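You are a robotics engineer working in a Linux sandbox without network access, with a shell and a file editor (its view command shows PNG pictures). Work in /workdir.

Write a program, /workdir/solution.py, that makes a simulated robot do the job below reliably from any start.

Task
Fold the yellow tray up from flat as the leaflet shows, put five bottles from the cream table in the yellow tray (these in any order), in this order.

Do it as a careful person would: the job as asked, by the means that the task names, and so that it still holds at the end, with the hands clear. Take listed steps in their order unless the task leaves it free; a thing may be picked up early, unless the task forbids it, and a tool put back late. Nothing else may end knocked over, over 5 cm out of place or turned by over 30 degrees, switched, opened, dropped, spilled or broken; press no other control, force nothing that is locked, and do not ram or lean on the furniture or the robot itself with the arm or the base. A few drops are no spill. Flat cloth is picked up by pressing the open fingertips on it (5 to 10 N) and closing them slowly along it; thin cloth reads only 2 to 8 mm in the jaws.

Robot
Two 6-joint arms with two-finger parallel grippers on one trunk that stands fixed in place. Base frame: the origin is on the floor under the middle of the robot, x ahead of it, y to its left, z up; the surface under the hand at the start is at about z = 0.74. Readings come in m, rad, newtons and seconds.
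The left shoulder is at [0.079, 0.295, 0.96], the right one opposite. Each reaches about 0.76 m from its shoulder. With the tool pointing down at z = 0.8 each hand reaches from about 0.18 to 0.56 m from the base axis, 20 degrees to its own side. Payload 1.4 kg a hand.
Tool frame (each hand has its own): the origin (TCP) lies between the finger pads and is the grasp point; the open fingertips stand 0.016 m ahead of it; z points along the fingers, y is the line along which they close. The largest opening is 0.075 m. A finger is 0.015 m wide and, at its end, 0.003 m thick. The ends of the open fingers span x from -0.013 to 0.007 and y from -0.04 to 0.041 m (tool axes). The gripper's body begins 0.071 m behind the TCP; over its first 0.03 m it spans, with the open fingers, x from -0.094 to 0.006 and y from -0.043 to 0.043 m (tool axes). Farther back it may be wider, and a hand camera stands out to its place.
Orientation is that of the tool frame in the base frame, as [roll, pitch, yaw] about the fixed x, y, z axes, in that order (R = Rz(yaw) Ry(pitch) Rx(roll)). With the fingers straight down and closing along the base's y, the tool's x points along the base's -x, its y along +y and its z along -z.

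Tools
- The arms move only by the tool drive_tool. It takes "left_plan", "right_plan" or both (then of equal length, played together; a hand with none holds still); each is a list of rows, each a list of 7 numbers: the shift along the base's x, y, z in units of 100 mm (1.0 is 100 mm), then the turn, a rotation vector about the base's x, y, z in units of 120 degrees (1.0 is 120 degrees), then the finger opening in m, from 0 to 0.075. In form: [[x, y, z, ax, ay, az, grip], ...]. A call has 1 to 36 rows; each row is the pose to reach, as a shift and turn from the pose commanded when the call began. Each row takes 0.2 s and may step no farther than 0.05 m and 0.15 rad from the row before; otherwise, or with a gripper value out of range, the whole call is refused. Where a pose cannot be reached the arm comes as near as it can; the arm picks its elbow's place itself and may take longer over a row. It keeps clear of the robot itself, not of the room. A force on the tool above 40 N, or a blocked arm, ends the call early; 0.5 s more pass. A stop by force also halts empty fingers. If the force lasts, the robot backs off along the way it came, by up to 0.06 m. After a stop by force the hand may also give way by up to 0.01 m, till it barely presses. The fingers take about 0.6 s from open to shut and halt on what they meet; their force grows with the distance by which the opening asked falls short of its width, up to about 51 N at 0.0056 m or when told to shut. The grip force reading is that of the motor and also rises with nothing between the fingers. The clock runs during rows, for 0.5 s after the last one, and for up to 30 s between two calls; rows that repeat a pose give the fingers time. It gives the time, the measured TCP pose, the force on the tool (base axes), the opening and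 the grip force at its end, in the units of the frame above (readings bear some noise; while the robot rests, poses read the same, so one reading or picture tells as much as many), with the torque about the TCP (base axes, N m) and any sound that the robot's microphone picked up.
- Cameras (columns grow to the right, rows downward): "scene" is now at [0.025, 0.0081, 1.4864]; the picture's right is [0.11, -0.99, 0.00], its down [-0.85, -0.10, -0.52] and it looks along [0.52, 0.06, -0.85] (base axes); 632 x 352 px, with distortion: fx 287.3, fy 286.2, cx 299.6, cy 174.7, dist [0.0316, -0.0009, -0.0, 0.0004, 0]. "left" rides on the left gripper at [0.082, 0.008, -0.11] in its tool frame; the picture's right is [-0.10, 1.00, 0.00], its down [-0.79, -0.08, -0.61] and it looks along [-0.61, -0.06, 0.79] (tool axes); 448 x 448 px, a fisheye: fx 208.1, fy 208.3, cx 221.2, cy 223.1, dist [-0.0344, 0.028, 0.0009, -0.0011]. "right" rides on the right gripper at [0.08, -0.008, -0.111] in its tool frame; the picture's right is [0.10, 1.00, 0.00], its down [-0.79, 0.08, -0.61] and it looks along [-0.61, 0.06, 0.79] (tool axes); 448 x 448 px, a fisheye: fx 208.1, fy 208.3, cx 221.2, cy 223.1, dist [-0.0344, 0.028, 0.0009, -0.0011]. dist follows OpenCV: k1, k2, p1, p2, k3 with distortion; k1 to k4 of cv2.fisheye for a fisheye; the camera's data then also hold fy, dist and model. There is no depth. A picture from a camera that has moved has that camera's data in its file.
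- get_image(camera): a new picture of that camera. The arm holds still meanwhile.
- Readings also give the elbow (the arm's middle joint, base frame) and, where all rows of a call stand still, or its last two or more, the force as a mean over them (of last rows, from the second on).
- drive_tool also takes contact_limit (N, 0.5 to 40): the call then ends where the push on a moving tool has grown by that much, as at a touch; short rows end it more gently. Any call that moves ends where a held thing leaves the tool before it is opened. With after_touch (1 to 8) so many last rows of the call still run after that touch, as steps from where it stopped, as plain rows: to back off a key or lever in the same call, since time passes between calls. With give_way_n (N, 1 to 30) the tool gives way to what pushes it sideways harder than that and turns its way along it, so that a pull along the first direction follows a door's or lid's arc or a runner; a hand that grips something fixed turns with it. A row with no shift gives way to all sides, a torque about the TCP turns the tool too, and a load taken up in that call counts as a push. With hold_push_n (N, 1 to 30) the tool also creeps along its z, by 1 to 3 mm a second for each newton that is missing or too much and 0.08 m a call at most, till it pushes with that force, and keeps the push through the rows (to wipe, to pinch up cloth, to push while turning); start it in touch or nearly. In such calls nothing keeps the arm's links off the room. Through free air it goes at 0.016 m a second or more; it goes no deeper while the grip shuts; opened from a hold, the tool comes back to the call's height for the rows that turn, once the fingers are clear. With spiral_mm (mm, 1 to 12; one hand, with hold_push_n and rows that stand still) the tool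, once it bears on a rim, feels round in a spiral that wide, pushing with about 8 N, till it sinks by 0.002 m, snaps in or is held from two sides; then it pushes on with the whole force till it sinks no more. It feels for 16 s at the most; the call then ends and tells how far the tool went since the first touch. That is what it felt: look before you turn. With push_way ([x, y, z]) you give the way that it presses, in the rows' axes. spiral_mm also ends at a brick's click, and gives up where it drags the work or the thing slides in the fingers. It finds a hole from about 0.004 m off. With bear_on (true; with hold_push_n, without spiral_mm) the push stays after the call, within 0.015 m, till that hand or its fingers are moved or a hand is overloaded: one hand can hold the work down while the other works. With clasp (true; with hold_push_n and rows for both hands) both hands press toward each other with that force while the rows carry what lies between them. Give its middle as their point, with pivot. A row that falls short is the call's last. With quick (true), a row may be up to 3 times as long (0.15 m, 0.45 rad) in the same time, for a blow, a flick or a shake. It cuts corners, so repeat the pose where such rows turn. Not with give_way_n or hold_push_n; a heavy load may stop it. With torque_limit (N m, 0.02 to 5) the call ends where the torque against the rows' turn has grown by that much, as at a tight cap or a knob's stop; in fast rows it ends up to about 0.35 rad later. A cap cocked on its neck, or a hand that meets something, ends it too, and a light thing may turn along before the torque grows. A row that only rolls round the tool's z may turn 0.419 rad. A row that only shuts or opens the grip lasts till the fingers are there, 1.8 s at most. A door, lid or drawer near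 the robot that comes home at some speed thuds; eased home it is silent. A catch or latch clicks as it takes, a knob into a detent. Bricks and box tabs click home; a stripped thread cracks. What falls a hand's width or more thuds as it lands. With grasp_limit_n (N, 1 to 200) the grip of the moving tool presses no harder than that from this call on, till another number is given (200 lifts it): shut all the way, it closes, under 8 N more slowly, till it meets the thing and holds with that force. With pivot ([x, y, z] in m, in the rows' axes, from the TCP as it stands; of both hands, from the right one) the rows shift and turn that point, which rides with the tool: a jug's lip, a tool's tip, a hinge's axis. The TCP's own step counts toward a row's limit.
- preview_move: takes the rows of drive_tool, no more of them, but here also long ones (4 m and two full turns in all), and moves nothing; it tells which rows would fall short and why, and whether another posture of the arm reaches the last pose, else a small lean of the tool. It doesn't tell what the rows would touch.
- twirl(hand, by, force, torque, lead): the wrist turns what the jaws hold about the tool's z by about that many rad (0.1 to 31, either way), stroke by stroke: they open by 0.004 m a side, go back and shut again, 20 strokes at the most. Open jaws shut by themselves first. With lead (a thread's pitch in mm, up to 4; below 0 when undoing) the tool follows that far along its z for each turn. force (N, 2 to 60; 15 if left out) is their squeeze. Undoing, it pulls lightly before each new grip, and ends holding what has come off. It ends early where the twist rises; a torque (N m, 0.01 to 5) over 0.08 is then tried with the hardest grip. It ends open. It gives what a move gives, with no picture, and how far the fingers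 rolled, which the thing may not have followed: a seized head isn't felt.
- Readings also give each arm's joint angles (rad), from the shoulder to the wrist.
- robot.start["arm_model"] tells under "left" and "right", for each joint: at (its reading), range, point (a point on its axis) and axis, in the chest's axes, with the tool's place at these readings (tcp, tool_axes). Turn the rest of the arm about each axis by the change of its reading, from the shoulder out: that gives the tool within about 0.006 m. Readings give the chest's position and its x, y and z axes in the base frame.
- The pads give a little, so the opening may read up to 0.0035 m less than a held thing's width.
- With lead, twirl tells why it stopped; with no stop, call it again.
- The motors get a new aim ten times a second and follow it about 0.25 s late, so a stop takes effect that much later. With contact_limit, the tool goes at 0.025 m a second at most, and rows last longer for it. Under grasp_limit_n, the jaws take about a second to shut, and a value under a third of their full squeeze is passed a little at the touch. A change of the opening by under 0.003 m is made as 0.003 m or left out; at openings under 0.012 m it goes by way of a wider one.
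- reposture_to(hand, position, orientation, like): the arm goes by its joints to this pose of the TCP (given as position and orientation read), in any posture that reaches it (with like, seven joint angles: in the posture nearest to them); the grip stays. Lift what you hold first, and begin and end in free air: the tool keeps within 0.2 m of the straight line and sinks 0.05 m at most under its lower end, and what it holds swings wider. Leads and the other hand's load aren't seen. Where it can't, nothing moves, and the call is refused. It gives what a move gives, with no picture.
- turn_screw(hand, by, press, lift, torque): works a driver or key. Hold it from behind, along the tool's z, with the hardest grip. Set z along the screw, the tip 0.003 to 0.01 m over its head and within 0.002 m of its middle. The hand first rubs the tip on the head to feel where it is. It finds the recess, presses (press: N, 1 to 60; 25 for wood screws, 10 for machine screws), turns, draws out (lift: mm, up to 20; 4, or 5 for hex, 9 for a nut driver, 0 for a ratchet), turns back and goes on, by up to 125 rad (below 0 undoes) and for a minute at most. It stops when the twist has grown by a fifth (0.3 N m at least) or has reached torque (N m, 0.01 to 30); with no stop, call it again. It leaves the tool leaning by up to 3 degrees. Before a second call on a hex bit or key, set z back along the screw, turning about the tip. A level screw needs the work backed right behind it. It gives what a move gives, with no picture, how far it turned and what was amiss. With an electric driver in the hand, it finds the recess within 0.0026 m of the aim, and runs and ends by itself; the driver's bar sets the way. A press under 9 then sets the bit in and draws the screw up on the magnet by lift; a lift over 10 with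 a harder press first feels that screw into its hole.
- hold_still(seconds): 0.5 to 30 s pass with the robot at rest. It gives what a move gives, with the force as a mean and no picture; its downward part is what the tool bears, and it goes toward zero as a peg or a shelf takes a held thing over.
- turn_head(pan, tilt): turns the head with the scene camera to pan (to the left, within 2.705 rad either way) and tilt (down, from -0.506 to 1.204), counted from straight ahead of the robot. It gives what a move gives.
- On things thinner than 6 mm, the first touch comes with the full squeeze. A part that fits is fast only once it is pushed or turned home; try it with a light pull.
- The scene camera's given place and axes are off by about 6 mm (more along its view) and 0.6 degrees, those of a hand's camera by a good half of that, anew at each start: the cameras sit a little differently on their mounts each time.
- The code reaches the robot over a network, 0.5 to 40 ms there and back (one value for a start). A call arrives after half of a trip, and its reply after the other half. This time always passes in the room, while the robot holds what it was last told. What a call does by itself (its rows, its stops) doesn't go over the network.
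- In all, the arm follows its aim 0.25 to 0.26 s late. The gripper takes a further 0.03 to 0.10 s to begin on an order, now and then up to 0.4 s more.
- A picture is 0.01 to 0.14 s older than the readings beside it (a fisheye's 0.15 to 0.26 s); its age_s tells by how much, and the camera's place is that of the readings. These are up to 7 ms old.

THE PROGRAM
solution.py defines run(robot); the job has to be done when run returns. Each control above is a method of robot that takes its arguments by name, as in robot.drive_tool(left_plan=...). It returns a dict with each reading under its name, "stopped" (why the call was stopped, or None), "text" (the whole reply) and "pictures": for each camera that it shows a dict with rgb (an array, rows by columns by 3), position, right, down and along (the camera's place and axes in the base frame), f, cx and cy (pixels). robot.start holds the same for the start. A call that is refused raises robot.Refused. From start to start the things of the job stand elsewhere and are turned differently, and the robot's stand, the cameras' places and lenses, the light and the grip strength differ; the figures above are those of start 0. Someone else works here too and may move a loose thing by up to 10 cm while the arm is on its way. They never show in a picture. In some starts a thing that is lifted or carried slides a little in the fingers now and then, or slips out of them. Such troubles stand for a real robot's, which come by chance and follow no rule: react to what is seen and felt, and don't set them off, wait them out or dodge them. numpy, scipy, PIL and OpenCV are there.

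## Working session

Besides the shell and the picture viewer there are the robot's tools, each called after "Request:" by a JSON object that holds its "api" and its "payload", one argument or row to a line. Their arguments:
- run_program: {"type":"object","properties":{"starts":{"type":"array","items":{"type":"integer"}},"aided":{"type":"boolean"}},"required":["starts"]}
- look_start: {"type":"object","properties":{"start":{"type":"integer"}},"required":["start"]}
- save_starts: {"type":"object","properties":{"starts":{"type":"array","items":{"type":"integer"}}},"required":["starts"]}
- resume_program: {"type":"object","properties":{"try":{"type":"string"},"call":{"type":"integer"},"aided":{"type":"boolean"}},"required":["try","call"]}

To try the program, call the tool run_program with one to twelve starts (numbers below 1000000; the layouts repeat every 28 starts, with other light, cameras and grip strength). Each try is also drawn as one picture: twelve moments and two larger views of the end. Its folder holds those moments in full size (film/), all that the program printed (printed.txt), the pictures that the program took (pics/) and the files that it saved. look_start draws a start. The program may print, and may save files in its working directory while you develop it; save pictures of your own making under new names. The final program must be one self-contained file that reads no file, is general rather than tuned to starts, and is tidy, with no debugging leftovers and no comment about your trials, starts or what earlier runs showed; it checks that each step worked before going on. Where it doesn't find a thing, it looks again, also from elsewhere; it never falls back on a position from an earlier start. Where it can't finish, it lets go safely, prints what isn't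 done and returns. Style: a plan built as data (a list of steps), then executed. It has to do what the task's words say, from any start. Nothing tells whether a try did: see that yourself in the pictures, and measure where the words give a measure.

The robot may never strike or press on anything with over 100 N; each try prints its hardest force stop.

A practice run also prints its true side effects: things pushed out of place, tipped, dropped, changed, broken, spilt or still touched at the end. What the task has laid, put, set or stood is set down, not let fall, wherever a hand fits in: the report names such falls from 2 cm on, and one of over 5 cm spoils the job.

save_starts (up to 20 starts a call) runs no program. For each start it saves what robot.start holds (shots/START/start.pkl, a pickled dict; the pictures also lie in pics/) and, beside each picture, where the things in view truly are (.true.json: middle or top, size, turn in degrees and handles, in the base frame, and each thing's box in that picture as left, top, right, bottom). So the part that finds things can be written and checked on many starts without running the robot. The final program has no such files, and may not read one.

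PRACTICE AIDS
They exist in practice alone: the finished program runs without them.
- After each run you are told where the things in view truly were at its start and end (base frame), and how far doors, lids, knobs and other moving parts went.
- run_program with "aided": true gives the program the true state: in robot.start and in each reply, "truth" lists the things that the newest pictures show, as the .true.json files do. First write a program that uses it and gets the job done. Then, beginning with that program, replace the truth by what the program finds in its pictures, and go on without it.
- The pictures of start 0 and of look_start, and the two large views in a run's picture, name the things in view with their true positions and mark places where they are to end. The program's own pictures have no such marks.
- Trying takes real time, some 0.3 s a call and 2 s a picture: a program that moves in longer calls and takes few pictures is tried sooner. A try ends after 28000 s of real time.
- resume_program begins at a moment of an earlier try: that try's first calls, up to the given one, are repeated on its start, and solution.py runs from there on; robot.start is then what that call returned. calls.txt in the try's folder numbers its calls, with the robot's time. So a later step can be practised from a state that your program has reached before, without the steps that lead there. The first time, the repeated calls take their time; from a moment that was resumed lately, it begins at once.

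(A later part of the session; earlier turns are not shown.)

```bash
cd /workdir && cat src/f_sight.py src/g_room.py
```

```text
# ---------------------------------------------------------------- seeing the tray

class Edges:
    """The rim points that a camera should see, and the nearest edge of the card across each in its picture."""

    def __init__(self, camera, frames, radius, panels=None):
        keep = slice(None) if panels is None else panels[RIM[2]]
        points, out, panel, cut = (column[keep] for column in RIM)
        R, t, eye = frames[0][panel], frames[1][panel], camera.p
        normal, out = R[:, :, 2], (R @ out[..., None])[..., 0]
        points = (R @ (points + np.outer(dot(eye - t, normal) > CARD / 2, CARD * UP))[..., None])[..., 0] + t
        distance, ray, inside = np.linalg.norm(points - eye, axis=1), unit(points - eye), points - out * .002 - eye
        behind, before = np.split(cast(frames, eye, unit(np.r_[points + out * .003 - eye, inside])), 2)
        outline, face = np.isinf(behind), -dot(ray, out) * CARD / distance * camera.f[0]
        pixels = camera.project(points)
        seen = ((before > np.linalg.norm(inside, axis=1) - .002) & (abs(dot(ray, normal)) > .15)
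                & (outline | (cut & (face > 1.5)) | (panel == 0)) & (sample(camera.hidden, pixels, 1, 0) == 0))
        self.points, self.panel, self.cut, self.outline, pixels, out, normal = (
            column[seen] for column in (points, panel, cut, outline, pixels, out, normal))
        slopes = (camera.project(self.points[:, None] + 1e-4 * np.eye(3)) - pixels[:, None]) / 1e-4
        along = unit((np.cross(normal, out)[:, None] @ slopes)[:, 0] + 1e-9)
        across = along[:, ::-1] * [1, -1]
        across *= np.sign(dot(across, (out[:, None] @ slopes)[:, 0]))[:, None]
        self.slope = (slopes @ across[..., None])[..., 0]
        steps = np.arange(-radius - 3, radius + 3.01, .5)
        line = pixels[:, None] + across[:, None] * steps[:, None]
        value = sum(sample(camera.yellow, line + along[:, None] * k) for k in (-1.5, 0, 1.5)) / 3
        card, hidden = sample(camera.card, line), sample(camera.hidden, line, 1, 0)
        drop, where, row = value[:, :-4] - value[:, 4:], steps[2:-2], np.arange(len(pixels))
        share = drop / (value[:, :-4] + 25) * card[:, :-4] * (1 - hidden[:, 4:])
        best = np.argmax((np.minimum(share, .3 + .2 * share) * (1 - .3 * abs(where) / radius))[:, 4:-4], 1) + 4
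        near = best[:, None] + np.arange(-3, 4)
        weight = np.maximum(drop[row[:, None], near] - .4 * drop[row, best][:, None], 0)
        self.off = dot(weight, where[near]) / (weight.sum(1) + 1e-6)
        bare = card[row, np.minimum(best + 8, len(steps) - 1)] < .7
        self.found = (share[row, best] > .15) & (bare | ~self.outline)
        self.pixels, self.across = pixels, across
        self.missing = ((card + hidden)[:, :len(steps) // 2].max(1) < .5)
        self.surplus = self.outline & (card[:, len(steps) // 2:].min(1) > .7)

    def score(self):
        """How well the picture bears the rim out."""
        return ((self.found - BASE) * np.where(self.outline, 1, .6) * np.where(self.cut, 1, .4)).sum()


def track(tray, cameras, free=(), radii=(12, 8, 6, 4, 3, 3)):
    """Shift the tray, bend the free creases and nudge the cameras until the rim lies on the pictures' edges.

    Gives, for each camera, how many rim points it should see and how many agree."""
    first = 3 + len(free)
    doubt = np.r_[.01, .01, .05, [.2] * len(free), np.concatenate([camera.doubt for camera in cameras])]
    total = np.zeros(len(doubt))
    for radius in radii:
        frames, rows, offs, trust = tray.frames(), [], [], []
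        edges = [Edges(camera, frames, radius * (1 if camera.fisheye else .6)) for camera in cameras]
        for k, (camera, edge) in enumerate(zip(cameras, edges)):
            p, g, panel = edge.points[edge.found], edge.slope[edge.found], edge.panel[edge.found]
            J = np.zeros((len(p), len(doubt)))
            J[:, :3] = np.c_[g[:, :2], np.cross(p - tray.centre, g)[:, 2]]
            for i, hinge in enumerate(free, 3):
                (_, point, axis, _), (R, t) = PANELS[hinge], (part[NAMES.index(hinge)] for part in frames)
                J[:, i] = np.cross(p - R @ point - t, g) @ R @ axis * MOVES[hinge][panel]
            J[:, first + 6 * k:][:, :6] = -np.c_[g, np.cross(p - camera.p, g)]
            rows.append(J)
            offs.append(edge.off[edge.found])
            trust.append((np.where(edge.cut, 1, .15) * np.where(edge.outline, 1, .4))[edge.found])
        J, off, trust, step = np.concatenate(rows), np.concatenate(offs), np.concatenate(trust), 0 * total
        for spread in radius * A([.8, .5, .3, .2]):
            weight = trust / (spread ** 2 + (off - J @ step) ** 2) * .5
            step = np.linalg.solve(J.T * weight @ J + np.diag(doubt ** -2.), J.T * weight @ off - total / doubt ** 2)
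        total += step
        tray.centre, tray.yaw = tray.centre + [*step[:2], 0], tray.yaw + math.degrees(step[2])
        for hinge, bend in zip(free, step[3:]):
            tray.angles[hinge] += math.degrees(bend)
        for camera, nudge in zip(cameras, step[first:].reshape(-1, 6)):
            camera.p, camera.R = camera.p + nudge[:3], turn(nudge[3:]) @ camera.R
    return A([(len(edge.off), (edge.found & (abs(edge.off) < 1.5)).sum()) for edge in edges])


def silhouette(camera, frames, panels):
    """The pixels that some panels cover."""
    image = np.zeros(camera.card.shape, np.uint8)
    for (*_, outline), R, t in itertools.compress(zip(PANELS.values(), *frames), panels):
        points = np.linspace(outline, np.roll(outline, -1, 0), 6, False, axis=1).reshape(-1, 2) @ R[:, :2].T + t
        for face in camera.project(points + R[:, 2] * np.linspace(0, CARD, 3)[:, None, None]):
            cv2.fillPoly(image, [np.round(face * 16).astype(np.int32)], 1, shift=4)
    return image


def guess(tray, cameras, hinge):
    """Try a crease at all angles and keep the one that the pictures bear out best; in doubt, the one expected.

    An end that was rolled in before is tried shut and at all stages of springing open."""
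    shapes = [{hinge: angle} for angle in np.arange(-4, 93, 4.)]
    if hinge[0] == 'outer' and tray.angles['top', hinge[1]] > 20:
        stages = [(outer, *curl) for outer in range(12, 73, 6) for curl in ((12, 4), (45, 8), (54, 62))] + [(90, 72, 107)]
        shapes = [end_shape(hinge[1], *bends) for bends in stages]
    trials = [tray.folded(shape).frames() for shape in shapes]
    scores = A([-PRIOR * abs(shape[hinge] - tray.angles[hinge]) for shape in shapes])
    for camera in cameras:
        card = cv2.morphologyEx((camera.card > .5).astype(np.uint8), cv2.MORPH_CLOSE, np.ones((7, 7), np.uint8))
        area = (np.linalg.norm(tray.centre - camera.p) / camera.f[0]) ** 2 / UNIT
        evidence = (camera.card - 1 + grown(card, GROW)) * (1 - camera.hidden) * (1 - silhouette(camera, trials[0], ~MOVES[hinge])) * area
        scores += [evidence[silhouette(camera, frames, MOVES[hinge]) > 0].sum()
                   + EDGE * Edges(camera, frames, 4 if camera.fisheye else 1.5, MOVES[hinge]).score() for frames in trials]
    tray.angles.update(shapes[np.argmax(scores)])
    return scores


GROW = 1
PRIOR, UNIT, EDGE, BASE = .15, 2e-5, .5, .5


class Map:
    """A grid over the table's plane, rows along x and columns along y."""

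    def __init__(self, low, high, z, cell):
        self.low, self.cell = A(low, float), cell
        self.x, self.y = (np.arange(a, b, cell) for a, b in zip(low, high))
        self.points = np.stack(np.broadcast_arrays(self.x[:, None], self.y, z), -1)

    def draw(self, polygons):
        image = np.zeros(self.points.shape[:2], np.uint8)
        for corners in polygons:
            cv2.fillConvexPoly(image, np.round((corners[:, :2] - self.low) / self.cell * 16).astype(np.int32)[:, ::-1], 1, shift=4)
        return image


def locate(tray, camera, yaws):
    """Search the whole table for the tray, in the shape that it is thought to have."""
    z, cell, half = tray.centre[2], .004, .28
    table, patch = Map([-.1, -.6], [1.1, .8], z, cell), Map(tray.centre[:2] - half, tray.centre[:2] + half, z, cell)
    pixels = camera.project(table.points)
    card = ((2 * sample(camera.card, pixels) - 1) * (1 - sample(camera.hidden, pixels, 1, 0))).astype(np.float32)
    matches = []
    for yaw in yaws:
        shadow = patch.draw([camera.p + (corners - camera.p) * (z - camera.p[2]) / (corners[:, 2:] - camera.p[2])
                             for corners in Tray(tray.centre, yaw, tray.angles).outlines()])
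        template = 2 * shadow.astype(np.float32) - cv2.dilate(shadow, np.ones((9, 9), np.uint8))
        _, score, _, (column, row) = cv2.minMaxLoc(cv2.matchTemplate(card, template, cv2.TM_CCORR))
        matches.append((score / abs(template).sum(), yaw, table.points[row, column] + [half, half, 0]))
    score, tray.yaw, tray.centre = max(matches, key=lambda match: match[0])
    return score


def mount_shift(arm, cameras):
    """How far a hand camera sits from its given place, by where it shows the open fingertips; None if it does not."""
    tips = A([[.0083, y - .0007, .0119] for y in (-.0385, .0385)])
    shifts, (p, R) = [], arm.mount
    for camera in cameras:
        pixels = [fingertip_pixel(camera, near) for near in camera.project(tips, p, R)]
        if all(pixel is not None for pixel in pixels):
            fit = least_squares(lambda x: (camera.project(tips, p + x, R) - pixels).ravel(), np.zeros(3))
            if abs(fit.fun).max() < 1:
                shifts.append(fit.x)
    return np.median(shifts, 0) if shifts else None


def calibrate(views, blank):
    """Fit the arms' joint offsets and play and their cameras' mounts to their views of the blank, and give its place.

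    For each arm, views lists cameras, each with the tray as it was fitted to that camera alone."""
    data = [(arm, mount_shift(arm, [camera for camera, _ in pairs]),
             *map(A, zip(*[(camera.read, camera.heading, seen.local(camera.p), seen.T.T @ camera.R) for camera, seen in pairs])))
            for arm, pairs in views.items()]

    def placed(x):
        return Tray(blank.centre + [*x[:2], 0], blank.yaw + math.degrees(x[2]))

    def misfit(x):
        tray, errors = placed(x), [x[:3] / [.01, .01, .015]]
        for (arm, shift, read, heading, p_seen, R_seen), own in zip(data, x[3:].reshape(-1, 18)):
            p, R = arm.chain.fk(read + own[:6] - own[6:12] * heading)[:2]
            place, axes = arm.mounted(own[12:15], own[15:])
            errors += [(p + R @ place - tray.at(p_seen)).ravel() / .0015,
                       rotvec(R @ axes @ np.swapaxes(tray.T @ R_seen, 1, 2)).ravel() / .006,
                       own[:6] / [.015, .015, .02, .04, .04, .04], (own[6:12] - .005) / .004, own[15:] / .004,
                       own[12:15] / .003 if shift is None else (own[12:15] - shift) / .0002]
        return np.concatenate(errors)

    start = np.concatenate([np.zeros(3)] + [np.r_[arm.offset, arm.play, arm.mount_shift, arm.mount_turn] for arm in views])
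    x = least_squares(misfit, start, loss='soft_l1', x_scale=.01).x
    for arm, own in zip(views, x[3:].reshape(-1, 18)):
        arm.goal = arm.goal + own[:6] - arm.offset
        arm.offset, arm.play, arm.mount_shift, arm.mount_turn = own[:6], np.maximum(own[6:12], 0), own[12:15], own[15:]
    return placed(x)


# ---------------------------------------------------------------- the bottles

RADIUS, HEIGHT = .019, .076
# Marks on and round a bottle: height, sideways offset, radius, and the three hues there as against the table's.
STRIPES = ((.006, -.36, .06, -.3), (.016, -.18, -.08, -.17), (.025, -.09, -.4, -.33), (.035, .72, .06, -.28),
           (.042, .5, .54, -.15), (.052, .09, .66, 0))
MARKS = A([(h, w, RADIUS, *hues) for h, *hues in STRIPES for w in (-.014, 0, .014)]
          + [(HEIGHT, w, 0, -.06, -.14, .1) for w in (-.008, 0, .008)]
          + [(h, w, 0, 0, 0, 0) for h in (.005, .028, .048) for w in (-.024, .024)]
          + [(-.007, w, RADIUS, 0, 0, 0) for w in (-.008, .008)])


class Bottle:
    def __init__(self, foot, axis=UP):
        self.foot, self.axis = A(foot, float), A(axis, float)

    @property
    def middle(self):
        return self.foot + self.axis * HEIGHT / 2

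    @property
    def standing(self):
        return self.axis[2] > .5

    def seen_from(self, tray):
        return Bottle(tray.local(self.foot), self.axis @ tray.T)

    def distance(self, points):
        offset = points - self.foot
        along = offset @ self.axis
        out = np.sqrt(abs(dot(offset, offset) - along ** 2))
        return np.hypot(np.maximum(out - RADIUS, 0), np.maximum(np.maximum(along - HEIGHT, -along), 0))


def likeness(cameras, tray, feet, axes):
    """How well the pictures correlate with a bottle at each of these places; near and clear views count most."""
    total, weights = 0, .02
    for camera in cameras:
        side = unit(np.cross(axes, camera.p - feet))
        height, offset, radius = MARKS.T[:3, :, None]
        points = (feet[:, None] + axes[:, None] * height + side[:, None] * offset
                  + np.cross(side, axes)[:, None] * np.sqrt(np.maximum(radius ** 2 - offset ** 2, 0)))
        pixels, line = camera.project(points), feet + axes * .025 - camera.p
        distance = np.linalg.norm(line, axis=1)
        covered = cast(tray.frames(), camera.p, unit(line)) < distance - RADIUS
        shown = (1 - sample(camera.hidden, pixels, 1, 0))[..., None] + 1e-9
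        seen, model = (shown * (hues - (shown * hues).sum(1, keepdims=True) / shown.sum(1, keepdims=True))
                       for hues in (np.stack([sample(hue, pixels) for hue in camera.hues], -1), MARKS[:, 3:]))
        weight = shown.mean((1, 2)) ** 4 * ~covered * np.minimum(.3 / distance, 2) ** 3
        total = total + weight * (seen * model).sum((1, 2)) / np.sqrt(((seen ** 2).sum((1, 2)) + .1) * ((model ** 2).sum((1, 2)) + .1))
        weights = weights + weight
    return total / weights


def refine(bottle, cameras, tray, spans=(.012, .003)):
    """Move a bottle to where it fits the pictures best, and tell how well."""
    for span in spans:
        shifts = A(list(itertools.product(*[np.linspace(-span, span, 9)] * 2, [0] if bottle.standing else span * A([-900, -450, 0, 450, 900]))))
        axes = Rotation.from_rotvec(np.radians(shifts[:, 2:]) * UP).apply(bottle.axis)
        middles = bottle.middle + shifts * [1, 1, 0]
        scores = likeness(cameras, tray, middles - axes * HEIGHT / 2, axes)
        weight = np.maximum(scores - scores.max() + .04, 0)
        bottle.axis = unit(weight @ axes)
        bottle.foot = weight @ middles / weight.sum() - bottle.axis * HEIGHT / 2
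    return scores.max()


# ---------------------------------------------------------------- the room

FINGERS = 2 * len(FINGER)
BACK = np.r_[np.tile(.016 - FINGER[:, 2], 2), np.full(len(RADII) - FINGERS, .1)]    # how far behind the fingertips
BULK = RADII + np.interp(BACK, [0, .03, .1], [0, .002, .008])


class Room:
    """The table's edges, the leaflet and the bottles, as the cameras show them."""

    def __init__(self, tray):
        """Until it is surveyed, the room is taken to be as tight as the blank allows."""
        x, y, self.z = tray.centre
        self.near, self.left, self.right, self.bottles = x - .1, max(y + .34, .39), y - .34, []
        self.leaflet = np.eye(2), A([x + .14, y - .3, 0]), A([x + .4, y + .3, self.z + .28])

    def gaps(self, spheres, radii=BULK):
        """From each sphere to the robot's stand, its arms' pedestals, the wall, the counter and the leaflet."""
        axes, low, high = self.leaflet
        turned = np.concatenate([spheres[..., :2] @ axes, spheres[..., 2:]], -1)
        mirrored = np.where([0, 1, 0], abs(spheres), spheres)
        return np.min([box_distance(spheres, [-1, -1, 0], [.158, 1, .865]), self.left - spheres[..., 1],
                       box_distance(mirrored, [.079, .295, 0], [.079, .295, .96]) - .06,
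                       box_distance(spheres, [self.near + .02, -2, 0], [2, self.right - .03, self.z + .13]),
                       box_distance(turned, low, high)], 0) - radii

    def bottle_gaps(self, spheres, radii, firm, loose=None):
        """From each set of spheres to the nearest bottle. Loose ones can be set aside, so they count as a near miss at worst."""
        loose = [bottle for bottle in self.bottles if bottle not in firm] if loose is None else loose
        return np.min([np.ones(spheres.shape[:-2]), *(np.maximum((bottle.distance(spheres) - radii).min(-1), least)
                                                     for bottles, least in ((firm, -1), (loose, .005)) for bottle in bottles)], 0)

    def find_edges(self, cameras, tray):
        grid = Map(tray.centre[:2] - [.35, .6], tray.centre[:2] + [.2, .6], self.z, .004)
        lights, (x, y, _) = [], tray.centre
        for camera in cameras:
            pixels = camera.project(grid.points)
            useless = (sample(camera.arms, pixels, 1, 0) > 0) | (grown(sample(camera.card, pixels) > .5, 2) > 0)
            lights.append(np.where(useless, np.nan, np.log(sample(camera.light, pixels) + 10)))
        self.near = self.edge(lights[0][::-1, abs(grid.y - y) < .3], grid.x[::-1], x - .08)
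        band = (grid.x > self.near + .01) & (grid.x < self.near + .25)
        self.left = self.edge(lights[1][band].T, grid.y, y + .25)
        self.right = self.edge(lights[0][band].T[::-1], grid.y[::-1], y - .25)

    @staticmethod
    def edge(light, places, begin):
        """The first place from begin on where most of a band of the table turns dark."""
        drop = np.ma.masked_invalid(light[:-4] - light[4:])
        drop = np.ma.median(drop, axis=1).filled(0) * (drop.count(axis=1) >= 5)
        for i in range(np.argmin(abs(places - begin)), len(drop) - 4):
            if drop[i] > .12:
                return places[i + 2 + np.argmax(drop[i:i + 4])]
        raise Trouble('an edge of the table was not found')

    def find_leaflet(self, camera, tray):
        """The leaflet's foot is the strongest straight line a little short of its yellow drawings."""
        grid = Map([tray.centre[0] + .1, self.right], [tray.centre[0] + .55, self.left + .1], self.z, .004)
        drawn = (sample(camera.card, camera.project(grid.points)) > .3) & (grown(grid.draw(tray.outlines()), 4) == 0)
        for bottle in self.bottles:
            drawn &= bottle.distance(camera.p + (grid.points - camera.p) * (1 - .05 / (camera.p[2] - self.z))) > .02
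        points = grid.points[cv2.morphologyEx(drawn.astype(np.uint8), cv2.MORPH_OPEN, np.ones((3, 3), np.uint8)) > 0]
        if len(points) < 200:
            raise Trouble('the leaflet was not found')
        lines = []
        for yaw in range(-36, 37, 2):
            axes = about(UP, yaw)
            local = points @ axes
            front = np.percentile(local[:, 0], 1)
            strip = Map([front - .1, -.13], [front - .004, .13], self.z, .003)
            places = (strip.points + Y * local[local[:, 0] < front + .1, 1].mean()) @ axes.T
            pixels = camera.project(places)
            light = np.log(sample(camera.light, pixels) + 10)
            profile = np.stack([light, 3 * sample(camera.yellow, pixels) / np.exp(light)])
            usable = (grown(sample(camera.card, pixels) > .2, 2) + sample(camera.hidden, pixels, 1, 0) == 0) & (tray.distances(places).min(-1) > .012)
            step = abs(np.median((profile[:, 2:] - profile[:, :-2]) * (usable[2:] & usable[:-2]), axis=2)).sum(0)
            lines.append((step.max(), strip.x[1 + np.argmax(step)], axes))
        _, front, axes = max(lines, key=lambda line: line[0])
        eye, local = camera.p @ axes, points @ axes
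        upright = eye + (local - eye) * ((front + .03 - eye[0]) / (local[:, 0] - eye[0]))[:, None]
        low, high = np.percentile(upright[:, 1], [1, 99])
        self.leaflet = axes[:2, :2], A([front - .008, low - .025, 0]), A([front + .15, high + .04, self.z + .28])

    def find_bottles(self, cameras, tray):
        """Look for bottles, standing or lying, wherever something red shows."""
        grid = Map([self.near, self.right], [self.near + .6, self.left], self.z, .005)
        reds = [sample(camera.hues[0], camera.project(grid.points + .032 * UP), np.nan) for camera in cameras]
        places = grid.points[grown(np.any([red > np.nanmedian(red) + .35 for red in reds], 0), 4) > 0]
        poses = [(places, UP)] + [(places[::3] + UP * RADIUS - axis * HEIGHT / 2, axis)
                                  for axis in (swing(X, heading, Y) for heading in range(0, 360, 20))]
        feet, axes = np.concatenate([p for p, _ in poses]), np.concatenate([np.broadcast_to(a, p.shape) for p, a in poses])
        scores = likeness(cameras, tray, feet, axes) - .15 * (axes[:, 2] < .5) if len(feet) else np.zeros(0)
        self.bottles = []
        while len(scores) and scores.max() > .45:
            bottle = Bottle(feet[np.argmax(scores)], axes[np.argmax(scores)])
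            refine(bottle, cameras, tray, (.005,))
            self.bottles.append(bottle)
            scores[np.min([bottle.distance(feet + axes * h) for h in (.015, .03, .06)], 0) < .014] = 0
```

```bash
cd /workdir && cat mk3.sh res.sh sum.sh ctx.sh; echo ------; cat dev/z3.py; echo ------; cat dev/x_l.py; echo -----; cat dev/zr.py; echo; echo -----; cat dev/ed.py; cat src/c_cam.py | head -100
```

```text
#!/bin/bash
cd /workdir; cat src/*.py dev/h.py dev/spy.py "$@" dev/tail.py > solution.py; cat src/*.py dev/h.py > tmp/L.py; python3 -m py_compile solution.py
#!/bin/bash
# res.sh RUN CK [LAST] : build a resume program
cd /workdir; cat > dev/zr.py <<F
def run(robot):
    j=load(robot,'$1','$2'); DEV['loud']=${LOUD:-True}; DEV["tries"]=${TRIES:-2}; steps(j,$2+1,${3:-99})
F
./mk3.sh dev/zr.py; grep "CHECKPOINT $2 " runs/$1/out.txt
#!/bin/bash
# sum.sh N : short summary of last N runs
for d in $(ls -d /workdir/runs/* | sort -V | tail -${1:-1}); do echo "== $(basename $d)"; grep -E "TROUBLE|ALL DONE|GAVE|Error|note:|cpu|FAIL|loaded" $d/out.txt | grep -v "click, click" | cut -c1-${2:-210}; done
#!/bin/bash
# ctx.sh RUNPREFIX FROMCALL TOCALL
f=$(ls -d /workdir/runs/$1* | head -1)/out.txt; awk -v a=$2 -v b=$3 '{ if (match($0,/^ *(go|fit|>|note:) [0-9]+/)) { split($0,w," "); c=w[2]+0 } if (c>=a && c<=b) print }' $f | cut -c1-${4:-170}
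------
def run(robot):
    j=Job(robot); DEV['loud']=True; steps(j)
------
def at(robot,run,ck,x,stage,holdside):
    j=load(robot,run,ck); d=loadobj(f'/workdir/runs/{run}/x_{x}.pkl'); j.rig.arms.update(d['arms']); j.tray=d['tray']; j.room=d['room']; j.stage=stage; DEV['calls']=int(x); DEV['truth'].update(d['all'])
    j.hold=j.choose(ways_to_clamp(j.tray.angles,1 if holdside=='left' else -1)); return j
def S(j,tag,side,e):
    t=truth(); r=j.rig.reply; a=j.arms[side]
    print('%-8s o %.1f t %.1f sum %.1f w %.1f gf %.0f z %.1f u %.1f f %s clicks %d'%(tag,t['outer',e],t['top',e],t['top',e]+t['inner',e],a.width*1000,r[side+'_gripper_force'],j.where(side)[2]*1000,j.where(side)[1]*1000,np.round(a.felt()@j.tray.T),j.rig.clicks))
-----
def run(robot):
    j=at(robot,'081_start7','10','271',-1,'left'); DEV['loud']=False; side,e='right',-1
    w=j.begin(ways_at_flap(latch,j.tray.angles,e)); P=w.phases(j.tray); low=P['squeeze'][-1]
    j.go(side,P['straddle']); S(j,'straddle',side,e)
    for ask in (.0100,.0103,.0100,.0106,.0103):
        j.go(side,[low.but(rows=1),low.but(rows=6)],grasp_limit_n=200); S(j,'squeeze',side,e)
        j.go(side,[low.but(grip=ask,rows=1),low.but(grip=ask,rows=3)]); S(j,'ask%.1f'%(ask*1000),side,e)
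        j.go(side,[low.but(grip=ask,rows=4)]); S(j,'ask%.1f'%(ask*1000),side,e)
        j.go(side,[low.but(grip=.02,rows=1),low.but(grip=.02,rows=2)]); S(j,'open',side,e)
        if truth()['top',e]>71: break
    j.go(side,P['above']); S(j,'above',side,e)
    miss=(P['above'][-1].p-j.where(side))*Y
    j.go(side,[w.but(miss) for w in P['press']]); S(j,'press',side,e)

-----
def sub(p,*pairs):
    p='/workdir/src/'+p if '/' not in p else '/workdir/'+p; s=open(p).read()
    for a,b in zip(pairs[::2],pairs[1::2]):
        assert s.count(a)==1,(s.count(a),a); s=s.replace(a,b)
    open(p,'w').write(s)
def cut(p,a,b,new):
    p='/workdir/src/'+p if '/' not in p else '/workdir/'+p; s=open(p).read(); assert s.count(a)==1,(s.count(a),a)
    i=s.index(a); j=s.index(b,i+1) if b else len(s); open(p,'w').write(s[:i]+new+s[j:])

# ---------------------------------------------------------------- cameras

class Camera:
    """A picture with its lens and its place in the base frame."""

    def __init__(self, picture):
        self.rgb = picture['rgb']
        self.p = A(picture['position'], float)
        self.R = square(A([picture['right'], picture['down'], picture['along']]).T)
        self.f = A([picture['f'], picture.get('fy', picture['f'])])
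        self.centre = A([picture['cx'], picture['cy']])
        self.dist = A(picture.get('dist', [0] * 5), float)
        self.fisheye = picture.get('model') == 'fisheye'
        self.doubt = A([.006] * 3 + [.01] * 3)          # of its place (m) and axes (rad)
        self.read_colours()

    def read_colours(self):
        """Maps of each pixel's colour, and of whether it shows card or the robot."""
        smooth = cv2.GaussianBlur(self.rgb.astype(np.float32), (0, 0), .6)
        red, green, blue = np.moveaxis(smooth, -1, 0)
        self.light = (red + green) / 2
        self.yellow = self.light - blue
        self.card = ramp(self.yellow / (self.light + 8), .38, .53) * (green > .58 * red) * (red > .9 * green)
        self.hues = [3 * (red - green) / (red + green + 30), 2 * self.yellow / (self.light + blue + 30), .6 * np.log(self.light + 10)]
        dark = ((smooth.max(2) < 95) & (np.ptp(smooth, axis=2) < 16)).astype(np.uint8)
        self.hidden = grown(cv2.morphologyEx(dark, cv2.MORPH_OPEN, np.ones((7, 7), np.uint8)), 2)
        self.arms = np.zeros_like(dark)

    def hide(self, centres, radii):
        """Mark what lies behind these spheres."""
        distances = np.linalg.norm(centres - self.p, axis=1)
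        ahead = (centres - self.p) @ self.R[:, 2] > .15 * distances
        for pixel, radius in zip(self.project(centres[ahead]), (self.f[0] * radii / distances)[ahead]):
            cv2.circle(self.arms, tuple(int(c) for c in pixel), int(radius + 2), 1, -1)
        self.hidden |= self.arms

    def project(self, points, p=None, R=None):
        """Pixels of points, seen from the camera's place or from another."""
        v = (A(points, float) - (self.p if p is None else p)) @ (self.R if R is None else R)
        d = self.dist
        if self.fisheye:
            r = np.hypot(v[..., 0], v[..., 1]) + 1e-12
            angle = np.minimum(np.arctan2(r, v[..., 2]), 1.7)
            xy = v[..., :2] * (angle * np.polyval([*d[3::-1], 1], angle ** 2) / r)[..., None]
        else:
            x, y = np.moveaxis(np.clip(v[..., :2] / np.maximum(v[..., 2:], 1e-3), -3, 3), -1, 0)
            r = x * x + y * y
            k = 1 + r * (d[0] + r * (d[1] + r * d[4]))
            xy = np.stack([x * k + 2 * d[2] * x * y + d[3] * (r + 2 * x * x),
                           y * k + 2 * d[3] * x * y + d[2] * (r + 2 * y * y)], -1)
        return xy * self.f + self.centre

    def rays(self, pixels):
        xy = (A(pixels, float) - self.centre) / self.f
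        if self.fisheye:
            r = angle = np.hypot(xy[..., 0], xy[..., 1]) + 1e-12
            for _ in range(12):
                angle = r / np.polyval([*self.dist[3::-1], 1], angle ** 2)
            v = np.concatenate([xy * (np.sin(angle) / r)[..., None], np.cos(angle)[..., None]], -1)
        else:
            xy = cv2.undistortPoints(xy.reshape(-1, 1, 2), np.eye(3), self.dist).reshape(xy.shape)
            v = unit(np.concatenate([xy, np.ones_like(xy[..., :1])], -1))
        return v @ self.R.T

    def at_height(self, pixels, z):
        rays = self.rays(pixels)
        return self.p + rays * ((z - self.p[2]) / rays[..., 2])[..., None]


def ramp(value, low, high):
    return np.clip((value - low) / (high - low), 0, 1)


def grown(mask, cells):
    return cv2.dilate(mask.astype(np.uint8), cv2.getStructuringElement(cv2.MORPH_ELLIPSE, (2 * cells + 1,) * 2))


def sample(image, pixels, outside=0., order=1):
    return map_coordinates(image, [pixels[..., 1], pixels[..., 0]], order=order, cval=outside)


def fingertip_pixel(camera, guess):
    """The upper end of the dark finger near a pixel, or None."""
    x0, y0 = np.round(guess).astype(int) - 16
    zoom = 6
    patch = camera.rgb[y0:y0 + 40, x0:x0 + 33].max(2).astype(np.float32)
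    patch = cv2.resize(patch, None, fx=zoom, fy=zoom, interpolation=cv2.INTER_CUBIC)
    dark, light = np.percentile(patch, [4, 70])
    count, labels, stats, _ = cv2.connectedComponentsWithStats((patch < dark + .45 * (light - dark)).astype(np.uint8))
    if count < 2:
        return None
    ys, xs = np.nonzero(labels == 1 + np.argmax(stats[1:, 4]))
    end = ys < ys.min() + 2 * zoom
    if ys.min() == 0 or np.ptp(xs[end]) > 8 * zoom:
        return None
    return A([x0, y0]) + (A([xs[end].mean(), ys.min()]) + .5) / zoom - .5
```

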